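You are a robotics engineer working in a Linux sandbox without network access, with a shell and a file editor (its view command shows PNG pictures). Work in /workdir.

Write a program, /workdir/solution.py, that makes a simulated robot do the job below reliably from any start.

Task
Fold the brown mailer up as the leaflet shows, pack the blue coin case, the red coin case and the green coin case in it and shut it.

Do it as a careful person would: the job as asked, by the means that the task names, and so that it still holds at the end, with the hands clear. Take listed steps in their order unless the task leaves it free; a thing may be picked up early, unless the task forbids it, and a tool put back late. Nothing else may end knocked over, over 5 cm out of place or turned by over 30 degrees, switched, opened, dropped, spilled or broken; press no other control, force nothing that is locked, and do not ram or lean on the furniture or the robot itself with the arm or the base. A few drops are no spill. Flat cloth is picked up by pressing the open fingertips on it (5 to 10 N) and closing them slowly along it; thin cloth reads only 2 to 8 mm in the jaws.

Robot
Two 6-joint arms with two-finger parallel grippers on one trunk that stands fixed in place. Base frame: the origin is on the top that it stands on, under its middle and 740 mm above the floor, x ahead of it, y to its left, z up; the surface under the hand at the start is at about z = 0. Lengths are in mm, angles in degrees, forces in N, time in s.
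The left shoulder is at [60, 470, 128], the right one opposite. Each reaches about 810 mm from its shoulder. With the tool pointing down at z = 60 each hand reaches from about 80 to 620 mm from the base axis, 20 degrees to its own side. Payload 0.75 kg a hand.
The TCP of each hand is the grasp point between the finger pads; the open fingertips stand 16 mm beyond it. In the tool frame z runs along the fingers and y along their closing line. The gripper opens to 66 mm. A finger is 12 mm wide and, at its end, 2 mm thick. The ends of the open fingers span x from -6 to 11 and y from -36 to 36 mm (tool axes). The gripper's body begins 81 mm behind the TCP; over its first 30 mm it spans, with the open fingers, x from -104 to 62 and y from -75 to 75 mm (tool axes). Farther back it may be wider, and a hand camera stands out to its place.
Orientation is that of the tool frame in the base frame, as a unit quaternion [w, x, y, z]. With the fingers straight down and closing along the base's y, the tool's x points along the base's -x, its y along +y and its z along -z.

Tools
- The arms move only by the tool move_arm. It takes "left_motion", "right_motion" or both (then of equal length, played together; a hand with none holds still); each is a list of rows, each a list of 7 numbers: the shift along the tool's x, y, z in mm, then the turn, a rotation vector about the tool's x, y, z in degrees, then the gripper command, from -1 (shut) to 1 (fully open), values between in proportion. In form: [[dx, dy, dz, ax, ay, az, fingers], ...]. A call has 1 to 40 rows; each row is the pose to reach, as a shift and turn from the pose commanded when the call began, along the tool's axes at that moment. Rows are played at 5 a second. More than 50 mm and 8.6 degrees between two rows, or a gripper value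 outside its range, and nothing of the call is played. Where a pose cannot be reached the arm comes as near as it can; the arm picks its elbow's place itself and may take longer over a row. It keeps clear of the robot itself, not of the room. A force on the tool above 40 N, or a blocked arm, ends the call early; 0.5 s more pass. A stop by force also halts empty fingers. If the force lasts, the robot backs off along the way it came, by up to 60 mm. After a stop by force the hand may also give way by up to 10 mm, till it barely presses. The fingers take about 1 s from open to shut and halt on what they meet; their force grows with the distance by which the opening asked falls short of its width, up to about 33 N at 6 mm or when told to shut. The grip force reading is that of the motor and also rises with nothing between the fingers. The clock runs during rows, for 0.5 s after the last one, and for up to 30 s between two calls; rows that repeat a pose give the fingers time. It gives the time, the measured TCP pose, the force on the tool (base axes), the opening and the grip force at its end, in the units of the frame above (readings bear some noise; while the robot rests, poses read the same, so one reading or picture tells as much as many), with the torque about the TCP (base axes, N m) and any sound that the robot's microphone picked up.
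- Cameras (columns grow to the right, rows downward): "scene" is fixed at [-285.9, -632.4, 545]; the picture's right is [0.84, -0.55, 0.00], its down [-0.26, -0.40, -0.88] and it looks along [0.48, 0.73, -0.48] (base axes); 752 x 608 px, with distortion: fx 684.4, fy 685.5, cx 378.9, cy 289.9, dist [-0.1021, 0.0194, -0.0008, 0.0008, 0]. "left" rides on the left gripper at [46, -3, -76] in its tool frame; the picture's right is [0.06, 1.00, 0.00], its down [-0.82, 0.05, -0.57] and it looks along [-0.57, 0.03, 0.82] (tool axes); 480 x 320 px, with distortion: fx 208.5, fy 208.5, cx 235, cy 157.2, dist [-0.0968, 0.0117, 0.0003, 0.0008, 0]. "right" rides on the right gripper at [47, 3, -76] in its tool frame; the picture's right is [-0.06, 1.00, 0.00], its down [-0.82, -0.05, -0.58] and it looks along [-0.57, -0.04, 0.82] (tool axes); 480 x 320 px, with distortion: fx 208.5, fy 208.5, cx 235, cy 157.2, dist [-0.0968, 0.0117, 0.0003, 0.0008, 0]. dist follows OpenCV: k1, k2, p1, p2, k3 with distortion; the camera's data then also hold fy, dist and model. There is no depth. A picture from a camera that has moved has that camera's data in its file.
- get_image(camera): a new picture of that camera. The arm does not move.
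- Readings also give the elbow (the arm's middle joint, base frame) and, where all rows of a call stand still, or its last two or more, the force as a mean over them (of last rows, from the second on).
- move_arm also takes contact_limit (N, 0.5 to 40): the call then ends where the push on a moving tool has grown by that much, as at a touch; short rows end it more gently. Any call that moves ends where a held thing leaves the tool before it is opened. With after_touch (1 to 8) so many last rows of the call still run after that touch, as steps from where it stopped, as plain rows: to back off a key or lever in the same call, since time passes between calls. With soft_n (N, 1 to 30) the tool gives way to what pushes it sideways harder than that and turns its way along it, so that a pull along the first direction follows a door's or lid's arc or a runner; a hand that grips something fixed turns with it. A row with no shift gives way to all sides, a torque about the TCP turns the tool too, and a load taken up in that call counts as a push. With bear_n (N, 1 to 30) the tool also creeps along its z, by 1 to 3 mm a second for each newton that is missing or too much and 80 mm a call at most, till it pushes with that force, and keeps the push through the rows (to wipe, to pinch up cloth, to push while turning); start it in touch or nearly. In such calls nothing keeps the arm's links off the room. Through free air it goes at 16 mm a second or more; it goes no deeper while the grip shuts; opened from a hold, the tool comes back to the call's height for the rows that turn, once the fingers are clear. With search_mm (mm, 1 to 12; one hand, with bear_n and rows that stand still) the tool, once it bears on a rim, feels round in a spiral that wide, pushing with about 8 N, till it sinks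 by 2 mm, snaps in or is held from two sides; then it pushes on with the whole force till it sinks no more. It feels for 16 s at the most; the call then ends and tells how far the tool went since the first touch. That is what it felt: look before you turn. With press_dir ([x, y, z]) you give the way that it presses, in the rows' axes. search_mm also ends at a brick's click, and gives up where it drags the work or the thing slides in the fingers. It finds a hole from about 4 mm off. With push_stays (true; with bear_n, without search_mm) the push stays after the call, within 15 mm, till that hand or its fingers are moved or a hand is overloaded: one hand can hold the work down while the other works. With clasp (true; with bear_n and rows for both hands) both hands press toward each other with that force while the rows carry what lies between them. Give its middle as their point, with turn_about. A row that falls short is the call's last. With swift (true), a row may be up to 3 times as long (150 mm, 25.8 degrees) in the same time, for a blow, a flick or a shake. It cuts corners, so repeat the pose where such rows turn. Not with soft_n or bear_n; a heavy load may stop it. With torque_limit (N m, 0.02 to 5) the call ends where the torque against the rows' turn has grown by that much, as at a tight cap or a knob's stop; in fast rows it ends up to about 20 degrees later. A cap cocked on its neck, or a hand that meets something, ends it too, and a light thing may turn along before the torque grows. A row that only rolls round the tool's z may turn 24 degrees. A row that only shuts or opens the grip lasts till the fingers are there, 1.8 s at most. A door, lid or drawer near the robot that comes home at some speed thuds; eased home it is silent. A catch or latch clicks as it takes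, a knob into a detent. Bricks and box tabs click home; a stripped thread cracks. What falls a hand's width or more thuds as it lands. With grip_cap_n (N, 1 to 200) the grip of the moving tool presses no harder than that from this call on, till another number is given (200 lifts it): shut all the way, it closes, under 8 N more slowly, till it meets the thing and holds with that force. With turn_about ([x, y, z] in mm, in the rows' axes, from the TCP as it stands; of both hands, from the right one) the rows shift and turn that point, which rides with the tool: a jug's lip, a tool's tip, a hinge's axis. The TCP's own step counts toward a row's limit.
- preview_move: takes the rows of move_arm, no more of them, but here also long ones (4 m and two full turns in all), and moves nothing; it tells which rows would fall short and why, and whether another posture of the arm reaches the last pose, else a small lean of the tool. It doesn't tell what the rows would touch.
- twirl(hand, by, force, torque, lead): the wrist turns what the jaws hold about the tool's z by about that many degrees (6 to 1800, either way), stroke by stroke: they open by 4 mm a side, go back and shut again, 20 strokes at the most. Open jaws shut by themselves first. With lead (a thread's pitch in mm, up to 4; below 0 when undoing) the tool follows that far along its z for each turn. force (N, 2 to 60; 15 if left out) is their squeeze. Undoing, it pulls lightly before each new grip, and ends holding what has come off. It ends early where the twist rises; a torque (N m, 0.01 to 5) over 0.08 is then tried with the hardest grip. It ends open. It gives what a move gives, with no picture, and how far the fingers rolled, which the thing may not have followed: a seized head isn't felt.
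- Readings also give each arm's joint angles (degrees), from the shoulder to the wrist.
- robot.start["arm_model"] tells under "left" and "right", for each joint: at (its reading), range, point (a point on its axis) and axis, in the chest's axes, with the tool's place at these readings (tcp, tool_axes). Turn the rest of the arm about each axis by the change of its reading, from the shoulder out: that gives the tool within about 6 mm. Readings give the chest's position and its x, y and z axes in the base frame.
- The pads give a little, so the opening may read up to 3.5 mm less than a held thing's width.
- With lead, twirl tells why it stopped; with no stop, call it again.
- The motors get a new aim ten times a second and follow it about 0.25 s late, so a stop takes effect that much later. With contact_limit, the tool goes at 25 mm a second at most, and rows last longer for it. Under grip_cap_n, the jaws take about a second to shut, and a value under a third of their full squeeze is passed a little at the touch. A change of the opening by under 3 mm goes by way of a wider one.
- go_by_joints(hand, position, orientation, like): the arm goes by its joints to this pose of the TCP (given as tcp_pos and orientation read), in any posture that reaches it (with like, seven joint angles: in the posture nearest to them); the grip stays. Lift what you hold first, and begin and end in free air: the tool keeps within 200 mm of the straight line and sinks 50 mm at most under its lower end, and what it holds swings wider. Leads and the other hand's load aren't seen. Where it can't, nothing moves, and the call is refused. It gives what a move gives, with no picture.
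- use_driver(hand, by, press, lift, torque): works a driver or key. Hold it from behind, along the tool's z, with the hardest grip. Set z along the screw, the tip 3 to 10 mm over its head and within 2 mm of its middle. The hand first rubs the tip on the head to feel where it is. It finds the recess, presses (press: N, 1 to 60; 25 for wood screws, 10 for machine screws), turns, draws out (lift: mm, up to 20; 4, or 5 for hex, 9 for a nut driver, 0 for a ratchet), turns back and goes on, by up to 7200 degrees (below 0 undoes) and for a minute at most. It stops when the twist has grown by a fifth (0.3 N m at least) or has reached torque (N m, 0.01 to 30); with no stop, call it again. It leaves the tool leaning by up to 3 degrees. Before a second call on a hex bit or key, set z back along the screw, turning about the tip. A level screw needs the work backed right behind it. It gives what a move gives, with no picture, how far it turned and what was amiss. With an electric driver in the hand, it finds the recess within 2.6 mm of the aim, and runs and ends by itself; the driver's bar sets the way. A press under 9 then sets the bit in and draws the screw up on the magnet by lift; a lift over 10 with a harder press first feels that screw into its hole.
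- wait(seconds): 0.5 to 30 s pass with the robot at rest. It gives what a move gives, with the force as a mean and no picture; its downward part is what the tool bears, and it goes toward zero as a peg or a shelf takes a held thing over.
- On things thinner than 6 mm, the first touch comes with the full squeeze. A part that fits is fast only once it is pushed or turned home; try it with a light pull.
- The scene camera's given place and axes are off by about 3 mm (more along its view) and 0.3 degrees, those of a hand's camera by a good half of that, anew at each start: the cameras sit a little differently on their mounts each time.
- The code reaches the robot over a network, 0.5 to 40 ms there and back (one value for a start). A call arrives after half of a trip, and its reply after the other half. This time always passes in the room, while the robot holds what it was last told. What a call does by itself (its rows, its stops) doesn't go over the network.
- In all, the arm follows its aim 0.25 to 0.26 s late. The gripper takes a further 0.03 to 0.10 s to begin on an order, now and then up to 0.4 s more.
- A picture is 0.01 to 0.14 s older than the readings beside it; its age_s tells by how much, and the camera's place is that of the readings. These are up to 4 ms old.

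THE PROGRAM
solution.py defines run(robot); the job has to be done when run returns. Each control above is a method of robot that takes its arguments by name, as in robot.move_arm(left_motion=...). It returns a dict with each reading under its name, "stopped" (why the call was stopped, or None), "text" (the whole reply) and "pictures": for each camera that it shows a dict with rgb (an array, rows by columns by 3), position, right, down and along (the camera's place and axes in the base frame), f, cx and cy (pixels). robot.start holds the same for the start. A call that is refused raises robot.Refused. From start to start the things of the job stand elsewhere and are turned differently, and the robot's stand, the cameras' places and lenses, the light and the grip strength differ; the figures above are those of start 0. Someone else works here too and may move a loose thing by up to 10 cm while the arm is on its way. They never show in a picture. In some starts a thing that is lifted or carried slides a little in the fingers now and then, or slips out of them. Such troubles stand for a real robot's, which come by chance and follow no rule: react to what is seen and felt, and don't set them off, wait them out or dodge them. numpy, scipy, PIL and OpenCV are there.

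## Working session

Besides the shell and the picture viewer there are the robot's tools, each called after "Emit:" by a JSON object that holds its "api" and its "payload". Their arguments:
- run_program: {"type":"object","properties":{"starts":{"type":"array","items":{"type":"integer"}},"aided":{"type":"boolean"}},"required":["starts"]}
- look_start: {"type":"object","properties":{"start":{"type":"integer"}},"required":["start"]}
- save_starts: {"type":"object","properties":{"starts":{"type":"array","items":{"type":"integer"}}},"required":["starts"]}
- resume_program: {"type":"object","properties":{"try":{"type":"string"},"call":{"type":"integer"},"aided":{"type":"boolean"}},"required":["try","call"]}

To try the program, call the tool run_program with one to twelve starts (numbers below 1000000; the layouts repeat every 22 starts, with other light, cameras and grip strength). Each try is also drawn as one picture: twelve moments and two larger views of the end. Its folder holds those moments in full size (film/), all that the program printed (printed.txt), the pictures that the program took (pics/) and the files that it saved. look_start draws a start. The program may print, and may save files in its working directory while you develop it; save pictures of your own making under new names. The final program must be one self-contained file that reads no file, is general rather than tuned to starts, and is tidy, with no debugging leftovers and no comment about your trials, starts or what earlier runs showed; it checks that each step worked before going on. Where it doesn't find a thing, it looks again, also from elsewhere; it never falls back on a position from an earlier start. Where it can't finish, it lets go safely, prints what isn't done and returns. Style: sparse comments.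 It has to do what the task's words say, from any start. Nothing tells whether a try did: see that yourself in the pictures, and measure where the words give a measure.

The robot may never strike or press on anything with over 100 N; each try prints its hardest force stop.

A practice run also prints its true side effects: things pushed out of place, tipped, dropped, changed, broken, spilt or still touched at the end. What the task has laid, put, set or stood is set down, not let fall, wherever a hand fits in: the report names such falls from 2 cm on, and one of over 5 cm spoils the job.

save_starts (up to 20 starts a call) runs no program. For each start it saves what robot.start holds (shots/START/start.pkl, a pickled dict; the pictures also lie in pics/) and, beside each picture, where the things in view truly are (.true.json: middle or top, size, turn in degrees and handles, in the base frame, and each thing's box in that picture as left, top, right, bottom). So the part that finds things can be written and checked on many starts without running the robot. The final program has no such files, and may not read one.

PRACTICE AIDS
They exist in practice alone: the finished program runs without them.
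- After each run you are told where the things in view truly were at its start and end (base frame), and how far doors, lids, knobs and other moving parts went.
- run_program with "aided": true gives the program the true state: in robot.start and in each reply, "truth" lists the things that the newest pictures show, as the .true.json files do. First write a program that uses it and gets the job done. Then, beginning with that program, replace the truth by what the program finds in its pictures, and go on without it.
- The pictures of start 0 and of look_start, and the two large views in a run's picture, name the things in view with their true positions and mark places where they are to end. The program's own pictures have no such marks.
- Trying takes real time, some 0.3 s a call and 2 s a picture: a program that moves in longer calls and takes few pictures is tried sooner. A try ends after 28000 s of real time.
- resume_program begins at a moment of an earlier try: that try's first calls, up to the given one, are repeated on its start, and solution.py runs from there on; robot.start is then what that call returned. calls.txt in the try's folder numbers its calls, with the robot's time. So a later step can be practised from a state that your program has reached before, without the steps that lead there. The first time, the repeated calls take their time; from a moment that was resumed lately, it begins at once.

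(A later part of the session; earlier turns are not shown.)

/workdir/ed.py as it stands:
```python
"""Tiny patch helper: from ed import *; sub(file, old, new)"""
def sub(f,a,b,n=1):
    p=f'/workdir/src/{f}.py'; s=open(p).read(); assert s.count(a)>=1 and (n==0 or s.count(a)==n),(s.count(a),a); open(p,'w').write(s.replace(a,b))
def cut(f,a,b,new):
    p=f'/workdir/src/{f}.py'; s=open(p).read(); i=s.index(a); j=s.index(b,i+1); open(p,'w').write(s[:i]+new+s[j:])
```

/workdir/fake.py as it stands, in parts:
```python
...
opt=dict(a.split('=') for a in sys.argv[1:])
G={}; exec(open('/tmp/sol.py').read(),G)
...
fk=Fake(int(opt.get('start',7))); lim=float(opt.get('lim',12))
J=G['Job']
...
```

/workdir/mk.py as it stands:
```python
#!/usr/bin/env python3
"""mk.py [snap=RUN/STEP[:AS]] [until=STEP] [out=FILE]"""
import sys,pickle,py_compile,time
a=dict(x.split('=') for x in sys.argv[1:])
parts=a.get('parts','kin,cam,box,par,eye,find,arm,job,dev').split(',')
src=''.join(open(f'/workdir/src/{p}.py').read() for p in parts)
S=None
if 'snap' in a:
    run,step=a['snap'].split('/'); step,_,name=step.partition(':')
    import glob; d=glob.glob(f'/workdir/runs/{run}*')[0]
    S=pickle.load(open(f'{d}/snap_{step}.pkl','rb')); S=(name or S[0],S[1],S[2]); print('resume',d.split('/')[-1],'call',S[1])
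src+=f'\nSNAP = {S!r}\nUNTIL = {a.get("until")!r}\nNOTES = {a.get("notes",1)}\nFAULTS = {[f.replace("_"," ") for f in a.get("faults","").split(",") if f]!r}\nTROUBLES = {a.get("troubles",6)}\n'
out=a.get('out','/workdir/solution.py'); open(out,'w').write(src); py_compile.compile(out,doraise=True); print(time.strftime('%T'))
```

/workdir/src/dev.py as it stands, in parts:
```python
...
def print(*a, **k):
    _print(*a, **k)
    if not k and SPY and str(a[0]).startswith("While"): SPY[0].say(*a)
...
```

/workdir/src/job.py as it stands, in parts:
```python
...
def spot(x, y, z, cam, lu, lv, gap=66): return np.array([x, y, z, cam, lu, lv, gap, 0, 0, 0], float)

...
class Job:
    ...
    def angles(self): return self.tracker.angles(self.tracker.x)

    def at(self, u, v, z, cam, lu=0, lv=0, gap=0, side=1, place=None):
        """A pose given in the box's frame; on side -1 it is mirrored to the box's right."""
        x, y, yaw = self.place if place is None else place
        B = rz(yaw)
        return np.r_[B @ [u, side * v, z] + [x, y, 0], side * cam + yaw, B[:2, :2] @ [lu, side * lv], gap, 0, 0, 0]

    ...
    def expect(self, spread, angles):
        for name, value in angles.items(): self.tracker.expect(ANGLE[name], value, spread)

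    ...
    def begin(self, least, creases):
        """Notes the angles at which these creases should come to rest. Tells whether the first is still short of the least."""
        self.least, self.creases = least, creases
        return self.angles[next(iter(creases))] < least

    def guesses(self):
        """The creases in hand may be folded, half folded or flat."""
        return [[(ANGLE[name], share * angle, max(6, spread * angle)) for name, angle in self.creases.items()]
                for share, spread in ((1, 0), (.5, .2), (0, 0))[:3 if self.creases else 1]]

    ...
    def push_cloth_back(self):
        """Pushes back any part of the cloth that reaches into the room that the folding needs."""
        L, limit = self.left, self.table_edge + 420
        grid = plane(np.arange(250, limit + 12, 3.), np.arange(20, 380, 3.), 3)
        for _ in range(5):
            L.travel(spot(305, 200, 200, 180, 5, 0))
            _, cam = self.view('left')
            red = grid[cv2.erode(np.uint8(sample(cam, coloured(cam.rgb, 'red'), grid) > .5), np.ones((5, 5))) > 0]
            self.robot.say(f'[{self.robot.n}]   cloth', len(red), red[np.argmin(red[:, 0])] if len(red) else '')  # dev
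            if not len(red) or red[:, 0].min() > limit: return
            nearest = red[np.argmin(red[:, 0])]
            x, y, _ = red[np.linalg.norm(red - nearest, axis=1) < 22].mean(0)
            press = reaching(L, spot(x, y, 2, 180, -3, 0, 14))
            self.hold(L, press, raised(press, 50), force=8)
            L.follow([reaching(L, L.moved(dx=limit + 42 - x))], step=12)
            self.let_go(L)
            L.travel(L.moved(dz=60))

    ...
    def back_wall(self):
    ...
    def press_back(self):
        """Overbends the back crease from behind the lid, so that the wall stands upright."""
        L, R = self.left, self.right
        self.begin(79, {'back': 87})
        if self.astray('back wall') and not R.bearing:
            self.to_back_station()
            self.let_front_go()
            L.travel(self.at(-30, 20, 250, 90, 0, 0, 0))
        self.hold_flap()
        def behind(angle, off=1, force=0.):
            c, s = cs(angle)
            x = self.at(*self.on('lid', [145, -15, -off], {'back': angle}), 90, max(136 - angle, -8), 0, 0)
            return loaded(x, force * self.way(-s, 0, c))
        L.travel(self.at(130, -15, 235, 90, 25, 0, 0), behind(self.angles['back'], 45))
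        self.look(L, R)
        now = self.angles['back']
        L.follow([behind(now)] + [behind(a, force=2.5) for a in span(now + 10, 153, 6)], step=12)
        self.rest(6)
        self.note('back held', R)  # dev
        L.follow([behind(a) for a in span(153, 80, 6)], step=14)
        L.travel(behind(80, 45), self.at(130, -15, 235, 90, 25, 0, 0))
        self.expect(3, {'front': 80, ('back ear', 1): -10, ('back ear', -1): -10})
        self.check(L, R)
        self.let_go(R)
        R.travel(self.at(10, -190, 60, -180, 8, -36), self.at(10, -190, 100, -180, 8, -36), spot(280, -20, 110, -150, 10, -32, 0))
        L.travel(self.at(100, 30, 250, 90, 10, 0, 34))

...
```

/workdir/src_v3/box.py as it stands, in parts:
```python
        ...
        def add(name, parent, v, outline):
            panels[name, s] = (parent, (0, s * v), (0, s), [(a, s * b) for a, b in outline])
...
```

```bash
        self.ear(self.left, 'back ear', 1, (4, 4, 5))

    def left_front_ear(self):
        if not self.begin(65, {('front ear', 1): 88}): return
        self.hold_for_left_side()
        self.ear(self.left, 'front ear', 1, (5, 0, -5))

    def roll_wall(self, arm, holder, u, lean, skew):
        """Raises a side flap and rolls it over the ears."""
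        side = SIDE[arm.hand]
        outer, top, inner = ((name, side) for name in ('outer', 'top', 'inner'))
        now = [self.angles[name] for name in (outer, top, inner)]
        flat, begun = sum(now) < 25, min(sum(now), 145)
        stages = [(0, 0, 0, 0) if flat else (begun, *now), *[(90, 90, 0, 0)] * int(begun < 80), (160, 90, 55, 15), (200, 90, 80, 30), (270, 90, 90, 90)]
        def pose(turn, lv, gap, finger=1, r=38, force=0., off=0):
            angles = dict(zip([('outer', 1), ('top', 1), ('inner', 1)], knots(turn, stages)))
            cam, lu = knots(turn, [(0, skew, -4), (90, .4 * skew, lean), (168, .4 * skew, lean - 8), (200, 0, lean - 8), (260, 0, lean)])
            x = self.at(*self.on(('inner', 1), [u, 158.2 + r, -off], angles), cam * (lv > 0), lu, lv, gap, side)
            c, s = cs(turn)
            return loaded(by_finger(x, finger * self.way(0, side)), force * self.way(0, -side * s * (finger > 0), c))
        def behind(turn, **where):
            lv, gap, force = knots(turn, [(4, 45, 60, 0), (45, 36, 50, 1), (90, 30, 30, 1.5), (110, 30, 30, 2.5), (168, 32, 28, 3)])
            return pose(turn, lv, gap, force=force, **where)
        def astride(turn):
            v = (pose(turn, 0, 0)[:3] - self.at(0, 0, 0, 0)[:3]) @ self.way(0, side)
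            return pose(turn, 0, np.interp(turn, [185, 215, 245], [110, 102, 97]) - v, -1, force=3)
        if flat:
            arm.travel(raised(pose(0, 45, 60, r=70), 45))
            self.look(arm)
            down, pivot, roll = holder.aim.copy(), self.at(0, -93, 0, 0, side=side)[:3], 5.5 * side
            holder.follow([spot(*pivot + rot(self.way(1, 0), roll) @ (down[:3] - pivot) + [0, 0, 3], down[3], *down[4:6] + self.way(0, -roll)[:2], 0)], step=10, turn=2)
            arm.follow([raised(pose(0, 45, 60, r=70), 8)], step=12)
            arm.follow([raised(pose(0, 45, 60), 8)], step=10)
            holder.follow([down], step=10, turn=2)
            self.expect(3, {outer: 7, top: 4, inner: 3})
            self.look(arm, moved=2)
            arm.follow([behind(t) for t in span(6, 90, 6)], step=12)
            self.expect(3, {outer: 83, top: 7, inner: 6})
            self.look(arm, holder, guesses=([], [(ANGLE[outer], 5, 6)]))
            if self.angles[outer] < 60: raise Stuck('the flap did not come up')
            self.note('flap up')  # dev
            begun = 90
        else:
            arm.travel(behind(begun, r=95, off=10))
            arm.follow([behind(begun, off=10)])
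        arm.follow([behind(t) for t in span(begun, 168, 10)], step=8)
        self.note('rolled', arm)  # dev
        arm.follow([pose(168, 28, 0, force=3), pose(168, 0, 0, force=3), astride(170), astride(170)], step=8)
        arm.follow([astride(t) for t in span(170, 225, 8)], step=7)
        self.note('half down', arm)  # dev
        if np.linalg.norm(arm.miss) > 14: raise Stuck('the inner wall does not go down')

    def side_wall(self, arm, holder, u, lean, skew):
        """Rolls a side wall, then squeezes it and rocks the hand, which lifts the tabs over the floor and sinks them in their slots."""
        side = SIDE[arm.hand]
        def pose(v, z, lv, gap, down=0):
            return loaded(by_finger(self.at(u, v, z, 0, lean, lv, gap, side), self.way(0, -side)), [0, 0, -down])
        def shut(lv, down): return opened(pose(84.9, 24, lv, 10 + .6 * max(-lv, 0), down), 0)
        def rocking(*poses, **pace): self.clicks[side] += arm.follow(poses, **pace).count('click')
        above, astride = self.at(u - 12, 89.9, 80, 0, lean, 0, 34, side), self.at(u, 89.9, 26, 0, lean, 0, 34, side)
        loose = self.begin(80, {('outer', side): 90, ('top', side): 80, ('inner', side): 100})
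        if loose:
            self.clicks[side] = 0
            self.roll_wall(arm, holder, u, lean, skew)
            rocking(pose(66, 28, -6, 38), pose(75, 24.5, -9, 29), pose(84.9, 24, -9, 15.5, 3), step=5)
        else:
            arm.travel(above)
            arm.follow([astride, pose(84.9, 24, -9, 15.5, 3)])
        rocking(*[shut(-9, 6)] * 3)
        self.note('squeezed', arm)  # dev
        for _ in range(3):
            rocking(shut(3, 4), turn=3)
            rocking(shut(-12, 8), turn=3)
            if self.clicks[side] > 1: break
        self.note('rocked', arm)  # dev
        if loose and self.clicks[side] < 2: raise Stuck('the tabs did not click in')
        arm.follow([loaded(opened(arm.aim, 24), [0, 0, 0])] * 2)
        arm.follow([astride])
        arm.travel(above)
        self.expect(2, {('back ear', side): 90, ('front ear', side): 90})
        self.check(arm)

    def right_wall(self):
        self.hold_for_right_side()
        self.side_wall(self.right, self.left, -10, -12, 44)

    def left_wall(self):
        self.hold_for_left_side()
        self.side_wall(self.left, self.right, -12, -10, 0)
        self.left.travel(self.at(-10, 130, 130, 0, -8, 0, 34), PARK['left'])

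    # Packing

    def to_packing(self):
        L, R = self.left, self.right
        if R.bearing or self.astray('packing'):
            self.take_side(R)
            self.carry(R, 'packing')
            self.let_wall_go(R)
            self.look(R, L)
            R.travel(spot(235, -40, 110, 20, -14, -5))

    def look_inside(self):
        """Notes for each coin case in the box the points of the floor plan that it covers."""
        R = self.right
        beside = self.at(-15, -110, 100, -12, -15, 0, 66)
        R.travel(beside if R.aim[2] > 60 else np.r_[R.aim[:2], 80, R.aim[3:]], self.at(-8, 0, 90, 0, -15, 0, 66))
        cam = self.tracker.placed(self.look(R))
        plan = plane(np.arange(-46, 47, 2.), np.arange(-78, 79, 2.), CARD + CASE_HEIGHT)
        grid = plan @ rz(self.place[2]).T + [*self.place[:2], 0]
        seen = {colour: plan[sample(cam, coloured(cam.rgb, colour), grid) > .5][:, :2] for colour in CASES}
        self.robot.say('      inside', {c: (len(p), p.mean(0).round() if len(p) else '') for c, p in seen.items()})  # dev
        self.inside = {colour: points for colour, points in seen.items() if len(points) > 70}
        R.travel(beside)

    def seek_case(self, colour):
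        R = self.right
        for view in spot(290, -130, 130, 10, 5, 0), spot(290, -260, 130, -10, 5, 0), spot(200, -200, 200, 0, -5, -5), spot(300, 0, 150, 0, 0, -15):
            R.travel(view)
            place = find_case([CaseView(*self.view(name)) for name in ('right', 'scene')], colour, TRAY)
            self.log_case(colour, place)  # dev
            if place is not None: return place
        raise Stuck(f'the {colour} coin case was not found')

    @staticmethod
    def case_grip(colour, place):
        """The grip across a case that keeps the hand clear of the pole at the origin and of its own shoulder."""
        x, y, yaw = place
        home = SHOULDER['right'][:2]
        azimuth = np.degrees(np.arctan2(y - home[1], x - home[0]))
        def room(pose):
            body = np.array([[a, b, c] for a, c in ((62, -90), (-110, -108), (-110, -160), (0, -96)) for b in np.linspace(-62, 62, 5)])
            at = (body @ held(*pose[3:6]).T + pose[:3])[:, :2]
            return min(np.hypot(*at.T).min() - 23, np.hypot(*(at - home).T).min() - 125, 45)
        options = []
        for turn in range(0, 360, 90 if CASES[colour][0] == CASES[colour][1] else 180):
            along = (yaw + turn - azimuth) % 360 - 360
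            cam = azimuth + np.clip(along, -345, -15)
            pose = spot(x, y, TRAY + 3, cam, *(-15 * cs(cam)))
            options.append((room(pose) - abs(cam - 60) / 30 - 2 * abs(cam - azimuth - along), pose))
        return max(options, key=lambda o: o[0])[1]

    def pick(self, colour):
        """Takes hold of a coin case. Gives the way from there to the side of the box."""
        R = self.right
        def rolled(start, end, z, gap): return [spot(225, -110, z, cam, *(-15 * cs(cam)), gap) for cam in span(start, end, 25)]
        place = self.seek_case(colour)
        grip = self.case_grip(colour, place)
        R.travel(*rolled(R.aim[3], grip[3], 100, 66), raised(grip, 70))
        edges, tint, place = CaseView(*self.view('right')).fit(colour, TRAY, place[:2], place[2:], 14)
        self.log_case(colour, place, edges, tint)  # dev
        grip = self.case_grip(colour, place)
        if edges < .6 or tint < -.05 or abs(grip[3] - R.aim[3]) > 40: raise Stuck(f'the {colour} coin case is not where it was')
        R.follow([raised(grip, 25), grip], step=14)
        width = CASES[colour][1]
        self.pinch(R, grip, width - 5, width + 3)
        return [R.aim, R.moved(dz=33), *rolled(grip[3], 35, 40, 0), self.at(-35, -150, 45, -15, -15, 4), self.at(-20, -130, 76, -10, -15, 3)]

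    def pack(self, colour, v):
        R, self.creases = self.right, {}
        self.to_packing()
        if self.inside is None: self.look_inside()
        if colour in self.inside: return
        covered = sum((np.abs(points - [0, v]) < np.array(CASES[colour]) / 2 - 4).all(1).sum() for points in self.inside.values())
        floor = CARD + CASE_HEIGHT * (covered > 30)
        self.case_route = self.pick(colour) + [self.at(0, v, 76, 0, -15, 0)]
        self.inside = None
        R.follow(self.case_route[1:], step=25, turn=8)
        self.note('over box')  # dev
        if R.gap < 35: raise Stuck(f'the {colour} coin case has slipped out')
        tip = R.pose
        edges, _, place = CaseView(*self.view('right')).fit(colour, tip[2] - 3, tip[:2], [self.place[2]], 20)
        slid = (place - tip[:3])[:2] @ self.way(1, 0)[:2] * (edges > .6)
        self.robot.say('      slid', round(slid, 1), round(edges, 2), R.gap)  # dev
        down = self.at(2 - np.clip(slid, -12, 20), v, floor + 3, 0, -15, 0)
        R.follow([np.r_[down[:2], R.aim[2:]], raised(down, 5)], step=14)
        R.follow([down], step=3)
        R.follow([R.moved(gap=54)] * 2)
        self.look_inside()
        if colour not in self.inside: raise Stuck(f'the {colour} coin case is not in the box')

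    # The lid

    def wing(self, arm):
        side = SIDE[arm.hand]
        def pose(angle, r=40, off=None):
            lid, away, gap, lu, lv = knots(angle, [(0, 3, 5, 0, 15, 58), (45, 11, 4, 30, 8, 62), (90, 5, 1, 60, 0, 65), (125, 0, 0, 42, 0, 66), (160, 0, 0, 16, 0, 67), (168, 0, 0, 10, 0, 67)])
            tip = self.on(('wing', 1), [113.4 + 54, 82 + r, -(off or away)], {('wing', 1): angle, 'lid': self.angles['lid'] + lid})
            return by_finger(self.at(*tip, 90, lu, lv, gap, side), self.way(-1, 0))
        arm.travel(pose(0, 85, 16))
        self.look(arm)
        arm.follow([pose(0, 40, 16)] + [pose(a) for a in span(0, 90, 10)], step=10)
        self.note('wing 90', arm)  # dev
        arm.follow([pose(a) for a in span(90, 168, 10)], step=8)
        self.rest(4)
        arm.follow([pose(a) for a in span(168, 105, 5)] + [backed(pose(105), 16)], step=4)
        arm.travel(backed(arm.aim, 60), self.at(-20, 140, 122, 118, -18, 33, 66, side))
        self.expect(3, {'lid': 7})
        self.check(arm)

    def left_wing(self):
        if not self.begin(80, {('wing', 1): 96}): return
        self.take_side(self.right)
        self.carry(self.right, 'wings')
        self.left.travel(self.at(-20, 140, 240, 75, 10, 5), self.at(70, 175, 190, 90, 15, 40))
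        self.wing(self.left)

    def hold_left_wall(self):
        self.take_side(self.left, self.at(-20, 160, 150, 60, 0, 25, 36), self.at(-45, 110, 100, 10, -25, 0, 36))

    def right_wing(self):
        L, R = self.left, self.right
        if not self.begin(80, {('wing', -1): 96}): return
        self.hold_left_wall()
        self.let_wall_go(R)
        if self.astray('wings'): self.carry(L, 'wings')
        R.travel(self.at(-20, 170, 120, 45, -5, 30, 0, -1), self.at(50, 190, 130, 90, 12, 48, 0, -1))
        self.wing(R)

    def back_the_box(self):
        """Sets the right hand behind the back wall, so that the box cannot slide or tip while the lid is worked."""
        L, R = self.left, self.right
        if R.aim[2] < 60: return
        R.travel(self.at(70, 200, 130, 130, 25, 40, 50, -1))
        if self.astray('lid'):
            self.hold_left_wall()
            self.carry(L, 'lid')
        R.travel(self.at(130, -110, 90, -180, 45, -20, 50))
        self.look(R)
        stop = squared(self.at(*self.on('back', [55.5 + 36, -14, -8], {}), -186, 47, -14, 50), self.way(1, 0))
        R.follow([stop + np.r_[self.way(25, 0, 8), np.zeros(7)], stop], step=12)
        if L.bearing:
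            self.let_wall_go(L)
            L.travel(self.at(-70, 110, 170, 30, -25, 0, 40))

    def tuck(self):
        L = self.left
        if not self.begin(35, {'tuck': 54}): return
        self.back_the_box()
        def pose(angle, gap, r=20):
            lid = np.interp(angle, [50, 100], [self.angles['lid'], 3])
            tip = self.on('tuck', [221.1 + r, 0, 1.5], {'tuck': angle, 'lid': lid})
            return self.at(*tip, 90, 90 - self.angles['back'] - lid - angle, 4, gap)
        start = max(0, self.angles['tuck'] - 5)
        L.travel(self.at(-30, 40, 260, 90, -10, 4, 40), pose(start, 40, 75))
        self.look(L)
        L.follow([pose(start, 40)], step=12)
        self.pinch(L, L.aim, .7, 5)
        L.follow([pose(a, 0) for a in span(start, 100, 10)], turn=6)
        self.rest(2)
        self.note('tuck held', L)  # dev
        L.follow([pose(a, 0) for a in span(100, 60, 10)], turn=6)
        L.follow([pose(60, 40), pose(60, 40), pose(60, 40, 80)], step=14)
        self.check(L)

    def lower_lid(self):
        """Draws the lid down by a fingertip on the tuck, which it bends in behind the front wall."""
        L, R = self.left, self.right
        def pose(k, more=0, off=1):
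            back, lid, tuck, lean = knots(k, [(0, now['back'], 0, now['tuck'] + 2, 25), (1, 88, 25, 92, 10), (2, 89, 48, 112 + more / 2, -12),
                                              (3, 89, 60, 117 + more, -22), (4, 90, 72, 114 + more, -30), (5, 90, 82, 100 + more / 2, -33)])
            tip = self.on('tuck', [221.1 + 26, 0, -off], {'tuck': tuck, 'lid': max(lid, now['lid']), 'back': back})
            return by_finger(self.at(*tip, 90, min(lean, 32 - now['lid'] * .8), 4, 50), self.way(-1, 0))
        now = self.angles
        L.travel(self.at(-30, 0, 250, 90, -10, 4, 50), pose(0, off=25))
        self.look(L, R)
        now = self.angles
        L.follow([pose(k) for k in span(0, 3, .2)], step=7, turn=4)
        self.expect(2, {'back': 89})
        self.expect(6, {'lid': max(59, now['lid']), 'tuck': 108})
        self.look(L, R)
        more = np.clip(110 - self.angles['tuck'], -3, 12)
        L.follow([pose(k, more) for k in span(3, 4, .2)], step=5, turn=4)
        self.note('entered', L)  # dev
        L.follow([pose(k, more) for k in span(4, 5, .2)], step=7, turn=4)
        self.note('lowered', L)  # dev

    def shut_lid(self):
        L, R = self.left, self.right
        if not self.begin(85, {'lid': 92, 'tuck': 90}): return
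        self.back_the_box()
        def pose(total, lean, gap, force):
            tip = self.on('lid', [113.4 + 67, 0, 0], {'back': 88, 'lid': total - 88})
            return loaded(by_finger(self.at(*tip, 90, lean, 4, gap), self.way(1, 0)), [0, 0, -force])
        self.lower_lid()
        L.follow([pose(166, -20, 52, 1)], step=4, turn=3)
        L.follow([pose(169, -16, 66, 2), pose(180, -12, 66, 6)], step=4, turn=3)
        self.note('pressed', L)  # dev
        self.rest(6)
        L.follow([raised(L.unload(), 10)], step=4)
        L.travel(raised(L.aim, 70))
        R.travel(backed(R.aim, 50))
        self.rest(5)
        self.expect(3, {'back': 88, ('wing', 1): 95, ('wing', -1): 95})
        self.check(L, R)

    # Trouble

    def put_case_back(self):
        R, route = self.right, self.case_route
        if R.aim[6] or R.gap < 35 or not route: return
        nearest = np.argmin([np.linalg.norm((x - R.aim)[:4]) for x in route])
        R.follow([np.r_[R.aim[:2], route[nearest][2], R.aim[3:]], *route[nearest::-1]], step=14)

    def back_off(self, arm):
        eased = spot(*arm.pose, min(max(arm.aim[6], arm.gap + 20), 66))
        arm.follow([eased] * 3)
        arm.follow([reaching(arm, backed(eased, 60))])

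    def park(self, arm):
        park = PARK[arm.hand]
        if arm is self.left: arm.travel(np.r_[arm.aim[:2], park[2], arm.aim[3], park[4:]])
        else: arm.travel(np.r_[park[:3], arm.aim[3], park[4:]])

    def withdraw(self):
        """Lets go of all that is held and takes both hands clear."""
        L, R = self.left, self.right
        for move in (self.put_case_back, lambda: self.back_off(R), lambda: self.back_off(L), lambda: self.park(R), lambda: R.swing(PARK['right']),
                     lambda: self.park(L), lambda: L.swing(PARK['left'])):
            try:
                move()
            except (Stuck, self.robot.Refused) as trouble:
                print(f'While withdrawing, {trouble}.')
        self.case_route = []

    def attempt(self, step, tries=4):
        for again in range(tries):
            try:
                if again and self.table_edge is not None:
                    self.find_box()
                    self.left.travel(PARK['left'])
                step()
                return True
            except (Stuck, self.robot.Refused) as trouble:
                print(f'Letting go: {trouble}.')
                self.trouble(trouble)  # dev
                self.withdraw()
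        return False

    def steps(self):
        return {'finding the mailer': self.survey, 'freeing it of the cloth': self.free_of_cloth,
                'front wall': self.front_wall, 'back wall': self.back_wall, 'back crease': self.press_back,
                'right back ear': self.right_back_ear, 'upright back wall': self.straighten_back, 'right front ear': self.right_front_ear, 'right wall': self.right_wall,
                'left back ear': self.left_back_ear, 'left front ear': self.left_front_ear, 'left wall': self.left_wall,
                'blue coin case': lambda: self.pack('blue', 27), 'red coin case': lambda: self.pack('red', -27), 'green coin case': lambda: self.pack('green', 0),
                'left wing': self.left_wing, 'right wing': self.right_wing, 'tuck': self.tuck, 'shutting the lid': self.shut_lid}

def run(robot):
    job = Job(robot)
    steps = job.steps()
    for name in list(steps):
        if not job.attempt(steps[name]):
            print('Not done:', ', '.join(steps))
            return
        del steps[name]
    print('The mailer is folded, packed and shut.')
E
python3 - <<'E'
import sys; sys.path.insert(0,'/workdir')
from ed import *
sub('find','CASE_HEIGHT = 16','CASE_HEIGHT, TRAY = 16, 4')
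sub('arm','''    @property
    def miss(self)''','''    @property
    def bearing(self): return self.aim[9] < 0

    @property
    def miss(self)''')
cut('arm','    def settle(','    def press(','')
sub('eye','''    def search(self, shot, reach, turn):
        """The likeliest places of the box within this reach and turn of the supposed one."""
        cam, (origin, B) = self.placed(shot), self.box(self.x)
        _, point, along, _ = visible_edges(self.angles(self.x), (cam.p - origin) @ B)''','''    def search(self, shot, guess, reach, turn):
        """The likeliest places of the box within this reach and turn of the supposed one."""
        x = self.x.copy()
        for index, value, _ in guess: x[index] = value
        cam, (origin, B) = self.placed(shot), self.box(x)
        _, point, along, _ = visible_edges(self.angles(x), (cam.p - origin) @ B)
        if len(point) < 40: return []''')
sub('eye','''        """The best of the fits that begin with each guess: a list of parts of the state, with their values and spreads."""''','''        """The best of the fits that begin with each guess: a list of parts of the state, with their values and spreads.
        The first guess is the likeliest."""''')
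sub('eye','return max(fits, key=lambda fit: fit[0])','return max(fits, key=lambda fit: fit[0] + 3 * (fit is fits[0]))')
cut('eye','    def locate(','        x, P = self.x.copy(), self.P.copy()\n        self.expect(PLACE','''    def locate(self, shots, reach, turn, guesses):
        """Looks for the box all over this reach and turn."""
        tries = [[*guess, (PLACE, place, [8, 8, 4])] for guess in guesses for shot in shots for place in self.search(shot, guess, reach, turn)]
        if not tries: return False
        start = self.best(shots, tries)[1]
''')
sub('eye','''        self.expect(PLACE, start[PLACE], [60, 60, 30])
''','''        self.expect(PLACE, start[PLACE], [60, 60, 30])
        for index, *_ in guesses[-1]: self.expect(index, start[index], 8)
''')
cut('dev','def dev_note','def dev_case','''def dev_note(self, tag, *arms):
    if NOTES:
        for a in arms: self.robot.get_image(camera=a.hand)
        self.robot.say(describe(self, '  ' + tag, False))
    if tag in FAULTS: FAULTS.remove(tag); raise Stuck('injected at ' + tag)
def dev_trouble(self, e):
    self.robot.say('TROUBLE', repr(e), ' '.join(f'{f.name}:{f.lineno}' for f in traceback.extract_tb(e.__traceback__)[1:]))
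    for c in ('scene', 'left', 'right'): self.robot.get_image(camera=c)
    self.robot.say(describe(self, 'trouble', False))
    self.robot.troubles += 1
    if self.robot.troubles > TROUBLES: raise SystemError('too many troubles')
''')
sub('dev','Job.log, Job.note, Job.log_case = dev_log, dev_note, dev_case','Job.log, Job.note, Job.log_case, Job.trouble = dev_log, dev_note, dev_case, dev_trouble\n_print = print\ndef print(*a, **k):\n    _print(*a, **k)\n    if not k and SPY and str(a[0]).startswith("While"): SPY[0].say(*a)\nSPY = []')
sub('dev','self.seen = {}; self.shown = {}','self.seen = {}; self.shown = {}; self.troubles = 0; SPY.append(self)')
sub('dev',"f.function not in ('look', 'measure', 'log', 'note')","f.function not in ('look', 'attempt', 'log', 'note', '<lambda>')")
sub('dev',"steps = list(Job.STEPS)","table = {k.replace(' ', '_'): v for k, v in job.steps().items()}; steps = list(table)")
sub('dev',"            getattr(job, s)()\n","            if not job.attempt(table[s]): spy.say('GAVE UP', s); print('GAVE UP', s); break\n")
E
sed -i 's|NOTES = {a.get("notes",1)}\\n|NOTES = {a.get("notes",1)}\\nFAULTS = {[f.replace("_"," ") for f in a.get("faults","").split(",") if f]!r}\\nTROUBLES = {a.get("troubles",6)}\\n|' mk.py && ./mk.py && cat fake.py | head -70
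```

```text
04:27:10
"""Runs the job against a kinematic stand-in and reports the least clearances."""
import sys,pickle,subprocess,os
import des3, numpy as np
from des3 import clear
subprocess.run(['python3','/workdir/mk.py','out=/tmp/sol.py']+[a for a in sys.argv[1:] if a.startswith(('until','parts','snap'))],check=True,stdout=subprocess.DEVNULL)
opt=dict(a.split('=') for a in sys.argv[1:])
G={}; exec(open('/tmp/sol.py').read(),G)
class Fake:
    fake=1
    class Refused(Exception): pass
    def __init__(s,n):
        s.start=pickle.load(open(f'/workdir/shots/{n}/start.pkl','rb')); s.r=dict(s.start); s.t=0; s.job=None
        import json,glob
        for f in glob.glob(f'/workdir/shots/{n}/**/*.true.json',recursive=True):
            d=json.load(open(f)); d=d if isinstance(d,list) else d.get('things',d)
            for t in d:
                if 'coin case' in t['name'] and 'yaw' in t: s.__dict__.setdefault('cases',{})[t['name'].split()[0]]=np.array([*t['centre'][:2],t['yaw']],float)
                if t['name']=='brown mailer': s.place0=np.array([*t['centre'][:2],(t['yaw']+270)%360-180],float)
        s.frames=[]
    def local(s,job,x):
        B=G['rz'](job.place[2]); return [*(B.T@(x[:3]-[*job.place[:2],0])),x[3]-job.place[2],*(B[:2,:2].T@x[4:6]),x[6]]
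    def wait(s,seconds): s.t+=seconds; return dict(s.r,t=s.t,text='',stopped=None)
    def go_by_joints(s,hand,**kw):
        s.t+=2; p,R=np.array(kw['position']),G['q2R'](kw['orientation']); s.r[hand+'_tcp_pos']=p.tolist(); s.r[hand+'_orientation']=kw['orientation']; s.r[hand+'_joint angles']=kw['like']
        return dict(s.r,t=s.t,text='',stopped=None)
    def move_arm(s,**kw):
        job=s.job
        if 'snap' in opt and not s.t: s.r=dict(job.rig.last)
        for a in (job.left,job.right):
            if a.hand+'_motion' not in kw: continue
            s.t+=(len(kw[a.hand+'_motion'])*.2+.5)/sum(k.endswith('motion') for k in kw)
            p,R=G['fk'](a.hand,a.q_aim); z=a.aim[2]
            s.r[a.hand+'_tcp_pos']=p.tolist(); s.r[a.hand+'_orientation']=G['R2q'](R); s.r[a.hand+'_joint angles']=np.insert(a.q_aim,2,0).tolist()
            s.r[a.hand+'_ft_force']=[0,0,3-a.aim[9] if a.aim[9] else 3+(9 if any(f.function=='press' and z<f.frame.f_locals['z'] for f in inspect.stack()) else 0)]; s.r[a.hand+'_finger_gap']=max(a.aim[6],44 if any(f.function=='pack' for f in inspect.stack()) else 8 if any(f.function=='take_side' for f in inspect.stack()) else 2)
        return dict(s.r,t=s.t,text='heard: click'*any(f.function=='click_home' for f in inspect.stack()),stopped=None)
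fk=Fake(int(opt.get('start',7))); lim=float(opt.get('lim',12))
J=G['Job']
def f_look(self,*arms,moved=0,guesses=([],)):
    for part in guesses[0]: self.tracker.expect(*part)
J.look=f_look; J.note=J.log=J.log_case=J.shoot=lambda *a:None
def f_locate(self,*a): self.x[G['PLACE']]=fk.place0; return True
G['Tracker'].locate=f_locate; G['table_edge']=lambda *a:-64.5
def f_cloth(self,shot):
    rim=np.array([(255,-84),(272,-77),*[(279,v) for v in range(-60,61,10)],(272,77),(255,84)]); red=np.array([self.at(u,v,0,0)[0]>372 for u,v in rim])
    return np.clip(rim[red,1].mean(),-45,45) if red.any() else None
J.cloth_at_tuck=f_cloth
class FV:
    def fit(s,colour,*a): return .9,.5,fk.cases[colour]
J.case_view=lambda *a:FV(); G['find_case']=lambda v,colour,f:fk.cases[colour]
init=G['Job'].__init__
def init2(self,robot): init(self,robot); fk.job=self
G['Job'].__init__=init2
play=G['Rig'].play
import inspect
def play2(self,rows,**kw):
    job=fk.job; n=max(map(len,rows.values())); worst={}; F=des3.fold(job.angles)
    for i in range(n if not any(f.function in ('carry',) for f in inspect.stack()) else 0):
        hands={a.hand:fk.local(job,(rows[a][min(i,len(rows[a])-1)] if a in rows else a.aim)) for a in (job.left,job.right)}
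        for k,v in clear(job.angles,hands,job.place[:2],job.place[2],F=F).items():
            if k[0] in 'LR' and not any(a.hand[0].upper()==k[0] for a in rows): continue
            if '/' in k and k[0] in 'LR' and not kw.get('swift') and k.split('/')[1][0] in 'f': continue
            if v<worst.get(k,(lim,))[0]: worst[k]=(v,i)
    if worst:
        fr=[f for f in inspect.stack()[1:] if 'self' in f.frame.f_locals and f.frame.f_locals['self'] is job]
        print(f'  t={fk.t:.0f}','<'.join(f.function for f in fr),'swift' if kw.get('swift') else '',f'n={n}',' '.join(f'{k}={v:.0f}@{i}' for k,(v,i) in sorted(worst.items(),key=lambda t:t[1])[:6]))
    return play(self,rows,**kw)
G['Rig'].play=play2
os.makedirs('/tmp/fk',exist_ok=True); os.chdir('/tmp/fk'); G['run'](fk); print(''.join(l for l in open('notes.txt') if l.startswith('ERROR')))
```

```bash
cd /workdir && python3 - <<'E'
s=open('fake.py').read()
s=s.replace("('until','parts','snap')","('until','parts','snap','faults','troubles')")
s=s.replace("44 if any(f.function=='pack' for f in inspect.stack())","44 if any(f.function in ('pack','put_case_back') for f in inspect.stack())")
s=s.replace("'heard: click'*any(f.function=='click_home'","'heard: click'*any(f.function=='rocking'")
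i=s.index("J.look=f_look;"); j=s.index("init=G['Job'].__init__")
s=s[:i]+'''J.look=f_look; J.log=J.log_case=J.shoot=lambda *a:None
def f_note(self,tag,*a):
    if tag in G['FAULTS']: G['FAULTS'].remove(tag); print('FAULT',tag); raise G['Stuck'](tag)
J.note=f_note; J.trouble=lambda s,e:print('TROUBLE',e)
def f_locate(self,shots,r,t,guesses):
    if not hasattr(fk,'found'): fk.found=1; self.x[G['PLACE']]=fk.place0
    else:
        self.x[G['PLACE']]=fk.keep
        for part in guesses[int(opt.get('g',2))%len(guesses)]: self.expect(*part)
    return True
fb=J.find_box
def f_fb(self): fk.keep=self.place; return fb(self)
J.find_box=f_fb
G['Tracker'].locate=f_locate; G['table_edge']=lambda *a:-64.5
class C: rgb=None
G['Tracker'].placed=lambda *a:C
G['coloured']=lambda rgb,c:c
def f_sample(cam,c,pts):
    fs=[f.function for f in inspect.stack()]
    if 'look_inside' in fs:
        fr=next(f.frame for f in inspect.stack() if f.function=='pack').f_locals
        if 'down' in fr: fk.__dict__.setdefault('packed',set()).add(fr['colour'])
        pl=next(f.frame for f in inspect.stack() if f.function=='look_inside').f_locals['plan']
        return (c in getattr(fk,'packed',()))*(np.abs(pl[...,1]-{'blue':27,'red':-27,'green':0}[c])<22)*1.
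    if 'push_cloth_back' in fs:
        fk.pushes=getattr(fk,'pushes',0)+1
        return (pts[...,0]>[320,330,400][min(fk.pushes-1,2)])*(np.abs(pts[...,1]-[280,60,0][min(fk.pushes-1,2)])<20)*1.
    return (pts[...,0]>372)*1.
G['sample']=f_sample
class FV:
    def __init__(s,*a): pass
    def fit(s,colour,floor,at,*a): return (.9,.5,fk.cases[colour]) if floor<9 else (.8,.3,np.r_[at,0])
G['CaseView']=FV; G['find_case']=lambda v,colour,f:fk.cases[colour]
'''+s[j:]
s=s.replace("if l.startswith('ERROR')","if l.startswith(('ERROR','GAVE','== end'))")
open('fake.py','w').write(s)
E
python3 fake.py start=7 lim=6 2>&1 | cut -c1-190
```

```text
  t=47 push_cloth_back<free_of_cloth<attempt  n=6 L:tubes=0@5
  t=49 let_go<push_cloth_back<free_of_cloth<attempt  n=2 L:tubes=4@0
  t=88 front_wall<attempt  n=12 L:table=3@5
  t=125 let_front_go<back_wall<attempt swift n=4 L:front/f-1=5@0
  t=154 press_back<attempt  n=16 L:tuck/motor=-23@9 L:tuck/rail=-15@10 L:lid/g1=-14@8 L:lid/g-1=-11@7 L:lid/rail=-10@11
  t=164 press_back<attempt  n=12 L:tuck/motor=-22@5 L:tuck/rail=-14@7 L:lid/g-1=-13@7 L:lid/g1=-13@6 L:lid/rail=-10@2 L:lid/cam=-6@5
  t=180 hold_front<right_back_ear<attempt swift n=4 L:basel=2@3
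  t=181 hold_front<right_back_ear<attempt  n=4 L:basel=2@0
  t=182 pinch<hold_front<right_back_ear<attempt  n=4 L:basel=-4@3
  t=188 ear<right_back_ear<attempt  n=21 R:wingR/rail=5@11
  t=213 ear<right_front_ear<attempt  n=16 R:wingR/rail=4@14
  t=219 ear<right_front_ear<attempt  n=6 R:wingR/rail=4@0
  t=232 roll_wall<side_wall<right_wall<attempt  n=8 R:innerR/g1=-14@7
  t=234 roll_wall<side_wall<right_wall<attempt  n=12 R:innerR/g1=-14@1
  t=239 rocking<side_wall<right_wall<attempt  n=4 R:innerR/g1=-10@3
  t=240 rocking<side_wall<right_wall<attempt  n=1 R:innerR/g1=-12@0
  t=241 rocking<side_wall<right_wall<attempt  n=4 R:innerR/g1=-14@0
  t=242 rocking<side_wall<right_wall<attempt  n=5 R:innerR/g1=-14@2
  t=244 side_wall<right_wall<attempt  n=2 R:innerR/g1=-14@0
  t=244 side_wall<right_wall<attempt  n=2 R:innerR/rail=-7@1
  t=245 side_wall<right_wall<attempt swift n=4 R:innerR/rail=1@0 R:topR/f1=5@0 R:outerR/f1=5@0 R:innerR/f1=5@1
  t=291 roll_wall<side_wall<left_wall<attempt  n=8 L:innerL/g-1=-13@7 L:pole=3@7
  t=293 roll_wall<side_wall<left_wall<attempt  n=11 L:innerL/g-1=-14@0 L:pole=-5@3
  t=295 roll_wall<side_wall<left_wall<attempt  n=6 L:pole=-4@1
  t=297 rocking<side_wall<left_wall<attempt  n=4 L:innerL/g-1=-10@3
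  t=298 rocking<side_wall<left_wall<attempt  n=1 L:innerL/g-1=-11@0
  t=299 rocking<side_wall<left_wall<attempt  n=4 L:innerL/g-1=-14@0
  t=300 rocking<side_wall<left_wall<attempt  n=5 L:innerL/g-1=-14@2
  t=302 side_wall<left_wall<attempt  n=2 L:innerL/g-1=-14@0
  t=303 side_wall<left_wall<attempt  n=2 L:innerL/rail=-6@1
  t=304 side_wall<left_wall<attempt swift n=4 L:innerL/rail=2@0 L:pole=3@3 L:topL/f-1=5@0 L:innerL/f-1=5@1 L:outerL/f-1=5@0
  t=331 look_inside<pack<<lambda><attempt swift n=5 R:pole=3@4
  t=353 look_inside<pack<<lambda><attempt swift n=5 R:pole=3@4
  t=375 look_inside<pack<<lambda><attempt swift n=5 R:pole=3@4
  t=402 wing<left_wing<attempt swift n=7 L:near=-21@6 L:basel=4@6
  t=404 take_side<hold_left_wall<right_wing<attempt swift n=13 L:near=-19@0 L:basel=3@0
  t=460 lower_lid<shut_lid<attempt  n=20 L:tuck/g1=-12@16
  t=478 shut_lid<attempt swift n=4 L:lid/f1=-2@0
== end 275 485.30000000000007
```

```bash
cd /workdir && python3 - <<'E'
from ed import *
sub('job',"spot(x, y, 2, 180, -3, 0, 14)","spot(x, y, 2, 90, -3, -10, 0)")
sub('job',"self.at(-8, 0, 90, 0, -15, 0, 66)","self.at(0, 5, 84, 0, -15, 0, 66)")
sub('job',"self.at(-20, 140, 122, 118, -18, 33, 66, side)","self.at(-25, 110, 175, 118, -8, 12, 66, side)")
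E
F='grep -vE "rocking|innerR|innerL|L:tuck/motor"'
python3 fake.py start=5 lim=5 troubles=99 faults=front_held,lid_rising,back_held,back_ear_held,ear_down,front_ear_held,half_down,over_box,wing_90,tuck_held,lowered 2>&1 | grep -vE "rocking|innerR|innerL|L:tuck/motor|^Letting" | cut -c1-170
```

```text
  t=90 front_wall<attempt  n=12 L:table=3@5
FAULT front held
TROUBLE front held
  t=131 front_wall<attempt  n=12 L:table=3@5
FAULT lid rising
TROUBLE lid rising
FAULT back held
TROUBLE back held
  t=272 press_back<attempt swift n=16 L:table=-239@15 L:lim=-27@15 L:tuck/rail=-15@11 L:lid/g-1=-14@12 L:tubes=-5@10 L:lid/g1=1@11
TROUBLE the left arm cannot reach [202. 236.  -1. 111. 112.  43.]
  t=292 press_back<attempt swift n=16 L:table=-239@15 L:lim=-27@15 L:tuck/rail=-15@11 L:lid/g-1=-14@12 L:tubes=-5@10 L:lid/g1=1@11
TROUBLE the left arm cannot reach [202. 236.  -1. 111. 112.  43.]
  t=311 press_back<attempt swift n=16 L:table=-239@15 L:lim=-27@15 L:tuck/rail=-15@11 L:lid/g-1=-14@12 L:tubes=-5@10 L:lid/g1=1@11
TROUBLE the left arm cannot reach [202. 236.  -1. 111. 112.  43.]
GAVE UP back_crease
GAVE UP back_crease
```

```bash
cd /workdir && python3 - <<'E'
from ed import *
sub('job',"""        L, R = self.left, self.right
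        self.begin(79, {'back': 87})""","""        L, R = self.left, self.right
        self.back_wall()
        self.begin(79, {'back': 87})""")
sub('job',"'back wall': self.back_wall, 'back crease': self.press_back,","'back wall': self.press_back,")
sub('job',"""        now = self.angles['back']
        if now > 85: return""","""        now = max(self.angles['back'], 65)
        if now > 85: return""")
s=open('fake.py').read()
s=s.replace("for part in guesses[int(opt.get('g',2))%len(guesses)]: self.expect(*part)","for part in guesses[0 if fk.job.least==79 else int(opt.get('g',2))%len(guesses)]: self.expect(*part)")
open('fake.py','w').write(s)
E
for g in 2 1; do echo "#### g=$g"; python3 fake.py start=5 lim=5 g=$g troubles=99 faults=front_held,lid_rising,back_held,back_ear_held,ear_down,front_ear_held,half_down,over_box,wing_90,tuck_held,lowered 2>&1 | grep -vE "rocking|innerR/g|innerL/g|L:tuck/motor|^Letting|^FAULT|wingR/rail=[45]|L:basel=(2|-4)|L:table=3" | cut -c1-170 > /tmp/o$g & done; wait; cat /tmp/o2; echo; cat /tmp/o1
```

```text
#### g=2
#### g=1
TROUBLE front held
TROUBLE lid rising
TROUBLE back held
TROUBLE back ear held
  t=319 back_off<<lambda><withdraw<attempt  n=2 L:basel=4@0
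  t=320 back_off<<lambda><withdraw<attempt  n=5 L:basel=-2@4
  t=325 park<<lambda><withdraw<attempt swift n=6 L:basel=-1@0
  t=341 pinch<hold_front<right_back_ear<attempt  n=4 L:basel=4@3
TROUBLE ear down
TROUBLE front ear held
  t=411 back_off<<lambda><withdraw<attempt  n=5 R:wingR/rail=2@1
TROUBLE half down
  t=466 back_off<<lambda><withdraw<attempt  n=2 R:innerR/rail=-1@0
  t=516 side_wall<right_wall<attempt  n=2 R:innerR/rail=-7@1
  t=517 side_wall<right_wall<attempt swift n=4 R:innerR/rail=1@0 R:topR/f1=5@0 R:outerR/f1=5@0 R:innerR/f1=5@1
  t=567 roll_wall<side_wall<left_wall<attempt  n=6 L:pole=-4@1
  t=574 side_wall<left_wall<attempt  n=2 L:innerL/rail=-6@1
  t=575 side_wall<left_wall<attempt swift n=4 L:innerL/rail=2@0 L:pole=3@3 L:topL/f-1=5@0 L:innerL/f-1=5@1 L:outerL/f-1=5@0
TROUBLE over box
TROUBLE wing 90
  t=770 wing<left_wing<attempt swift n=8 L:wingL/f1=5@2
TROUBLE tuck held
  t=863 lower_lid<shut_lid<attempt  n=20 L:tuck/g1=-12@16
TROUBLE lowered
  t=893 lower_lid<shut_lid<attempt swift n=11 L:tuck/f1=-2@7
  t=896 lower_lid<shut_lid<attempt  n=24 L:tuck/g1=-13@15 L:tuck/rail=5@19
  t=914 shut_lid<attempt swift n=4 L:lid/f1=-2@0
== end 510 922.0999999999996


TROUBLE front held
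TROUBLE lid rising
TROUBLE back held
TROUBLE back ear held
  t=305 back_off<<lambda><withdraw<attempt  n=2 L:basel=4@0
  t=306 back_off<<lambda><withdraw<attempt  n=5 L:basel=-2@4
  t=312 park<<lambda><withdraw<attempt swift n=6 L:basel=-1@0
  t=328 pinch<hold_front<right_back_ear<attempt  n=4 L:basel=4@3
  t=341 ear<right_back_ear<attempt swift n=4 R:back earR/f1=4@0
TROUBLE ear down
TROUBLE front ear held
  t=397 back_off<<lambda><withdraw<attempt  n=5 R:wingR/rail=2@1
  t=434 ear<right_front_ear<attempt swift n=7 R:front earR/f1=-2@0
TROUBLE half down
  t=452 back_off<<lambda><withdraw<attempt  n=2 R:innerR/rail=-1@0
  t=497 side_wall<right_wall<attempt swift n=4 R:innerR/f1=-8@0
  t=547 roll_wall<side_wall<left_wall<attempt  n=6 L:pole=-4@1
  t=554 side_wall<left_wall<attempt  n=2 L:innerL/rail=-6@1
  t=555 side_wall<left_wall<attempt swift n=4 L:innerL/rail=2@0 L:pole=3@3 L:topL/f-1=5@0 L:innerL/f-1=5@1 L:outerL/f-1=5@0
TROUBLE over box
TROUBLE wing 90
  t=741 wing<left_wing<attempt  n=6 L:wingL/g-1=-14@4
  t=747 wing<left_wing<attempt  n=13 L:wingL/g-1=-14@1
  t=750 wing<left_wing<attempt swift n=8 L:wingL/f-1=1@0
TROUBLE tuck held
  t=842 lower_lid<shut_lid<attempt  n=20 L:tuck/g1=-12@16
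TROUBLE lowered
  t=891 shut_lid<attempt swift n=4 L:lid/f1=-2@0
== end 494 898.2999999999998
== end 510 922.0999999999996
```

```bash
cd /workdir && ./mk.py troubles=4
```

```text
04:29:15
```

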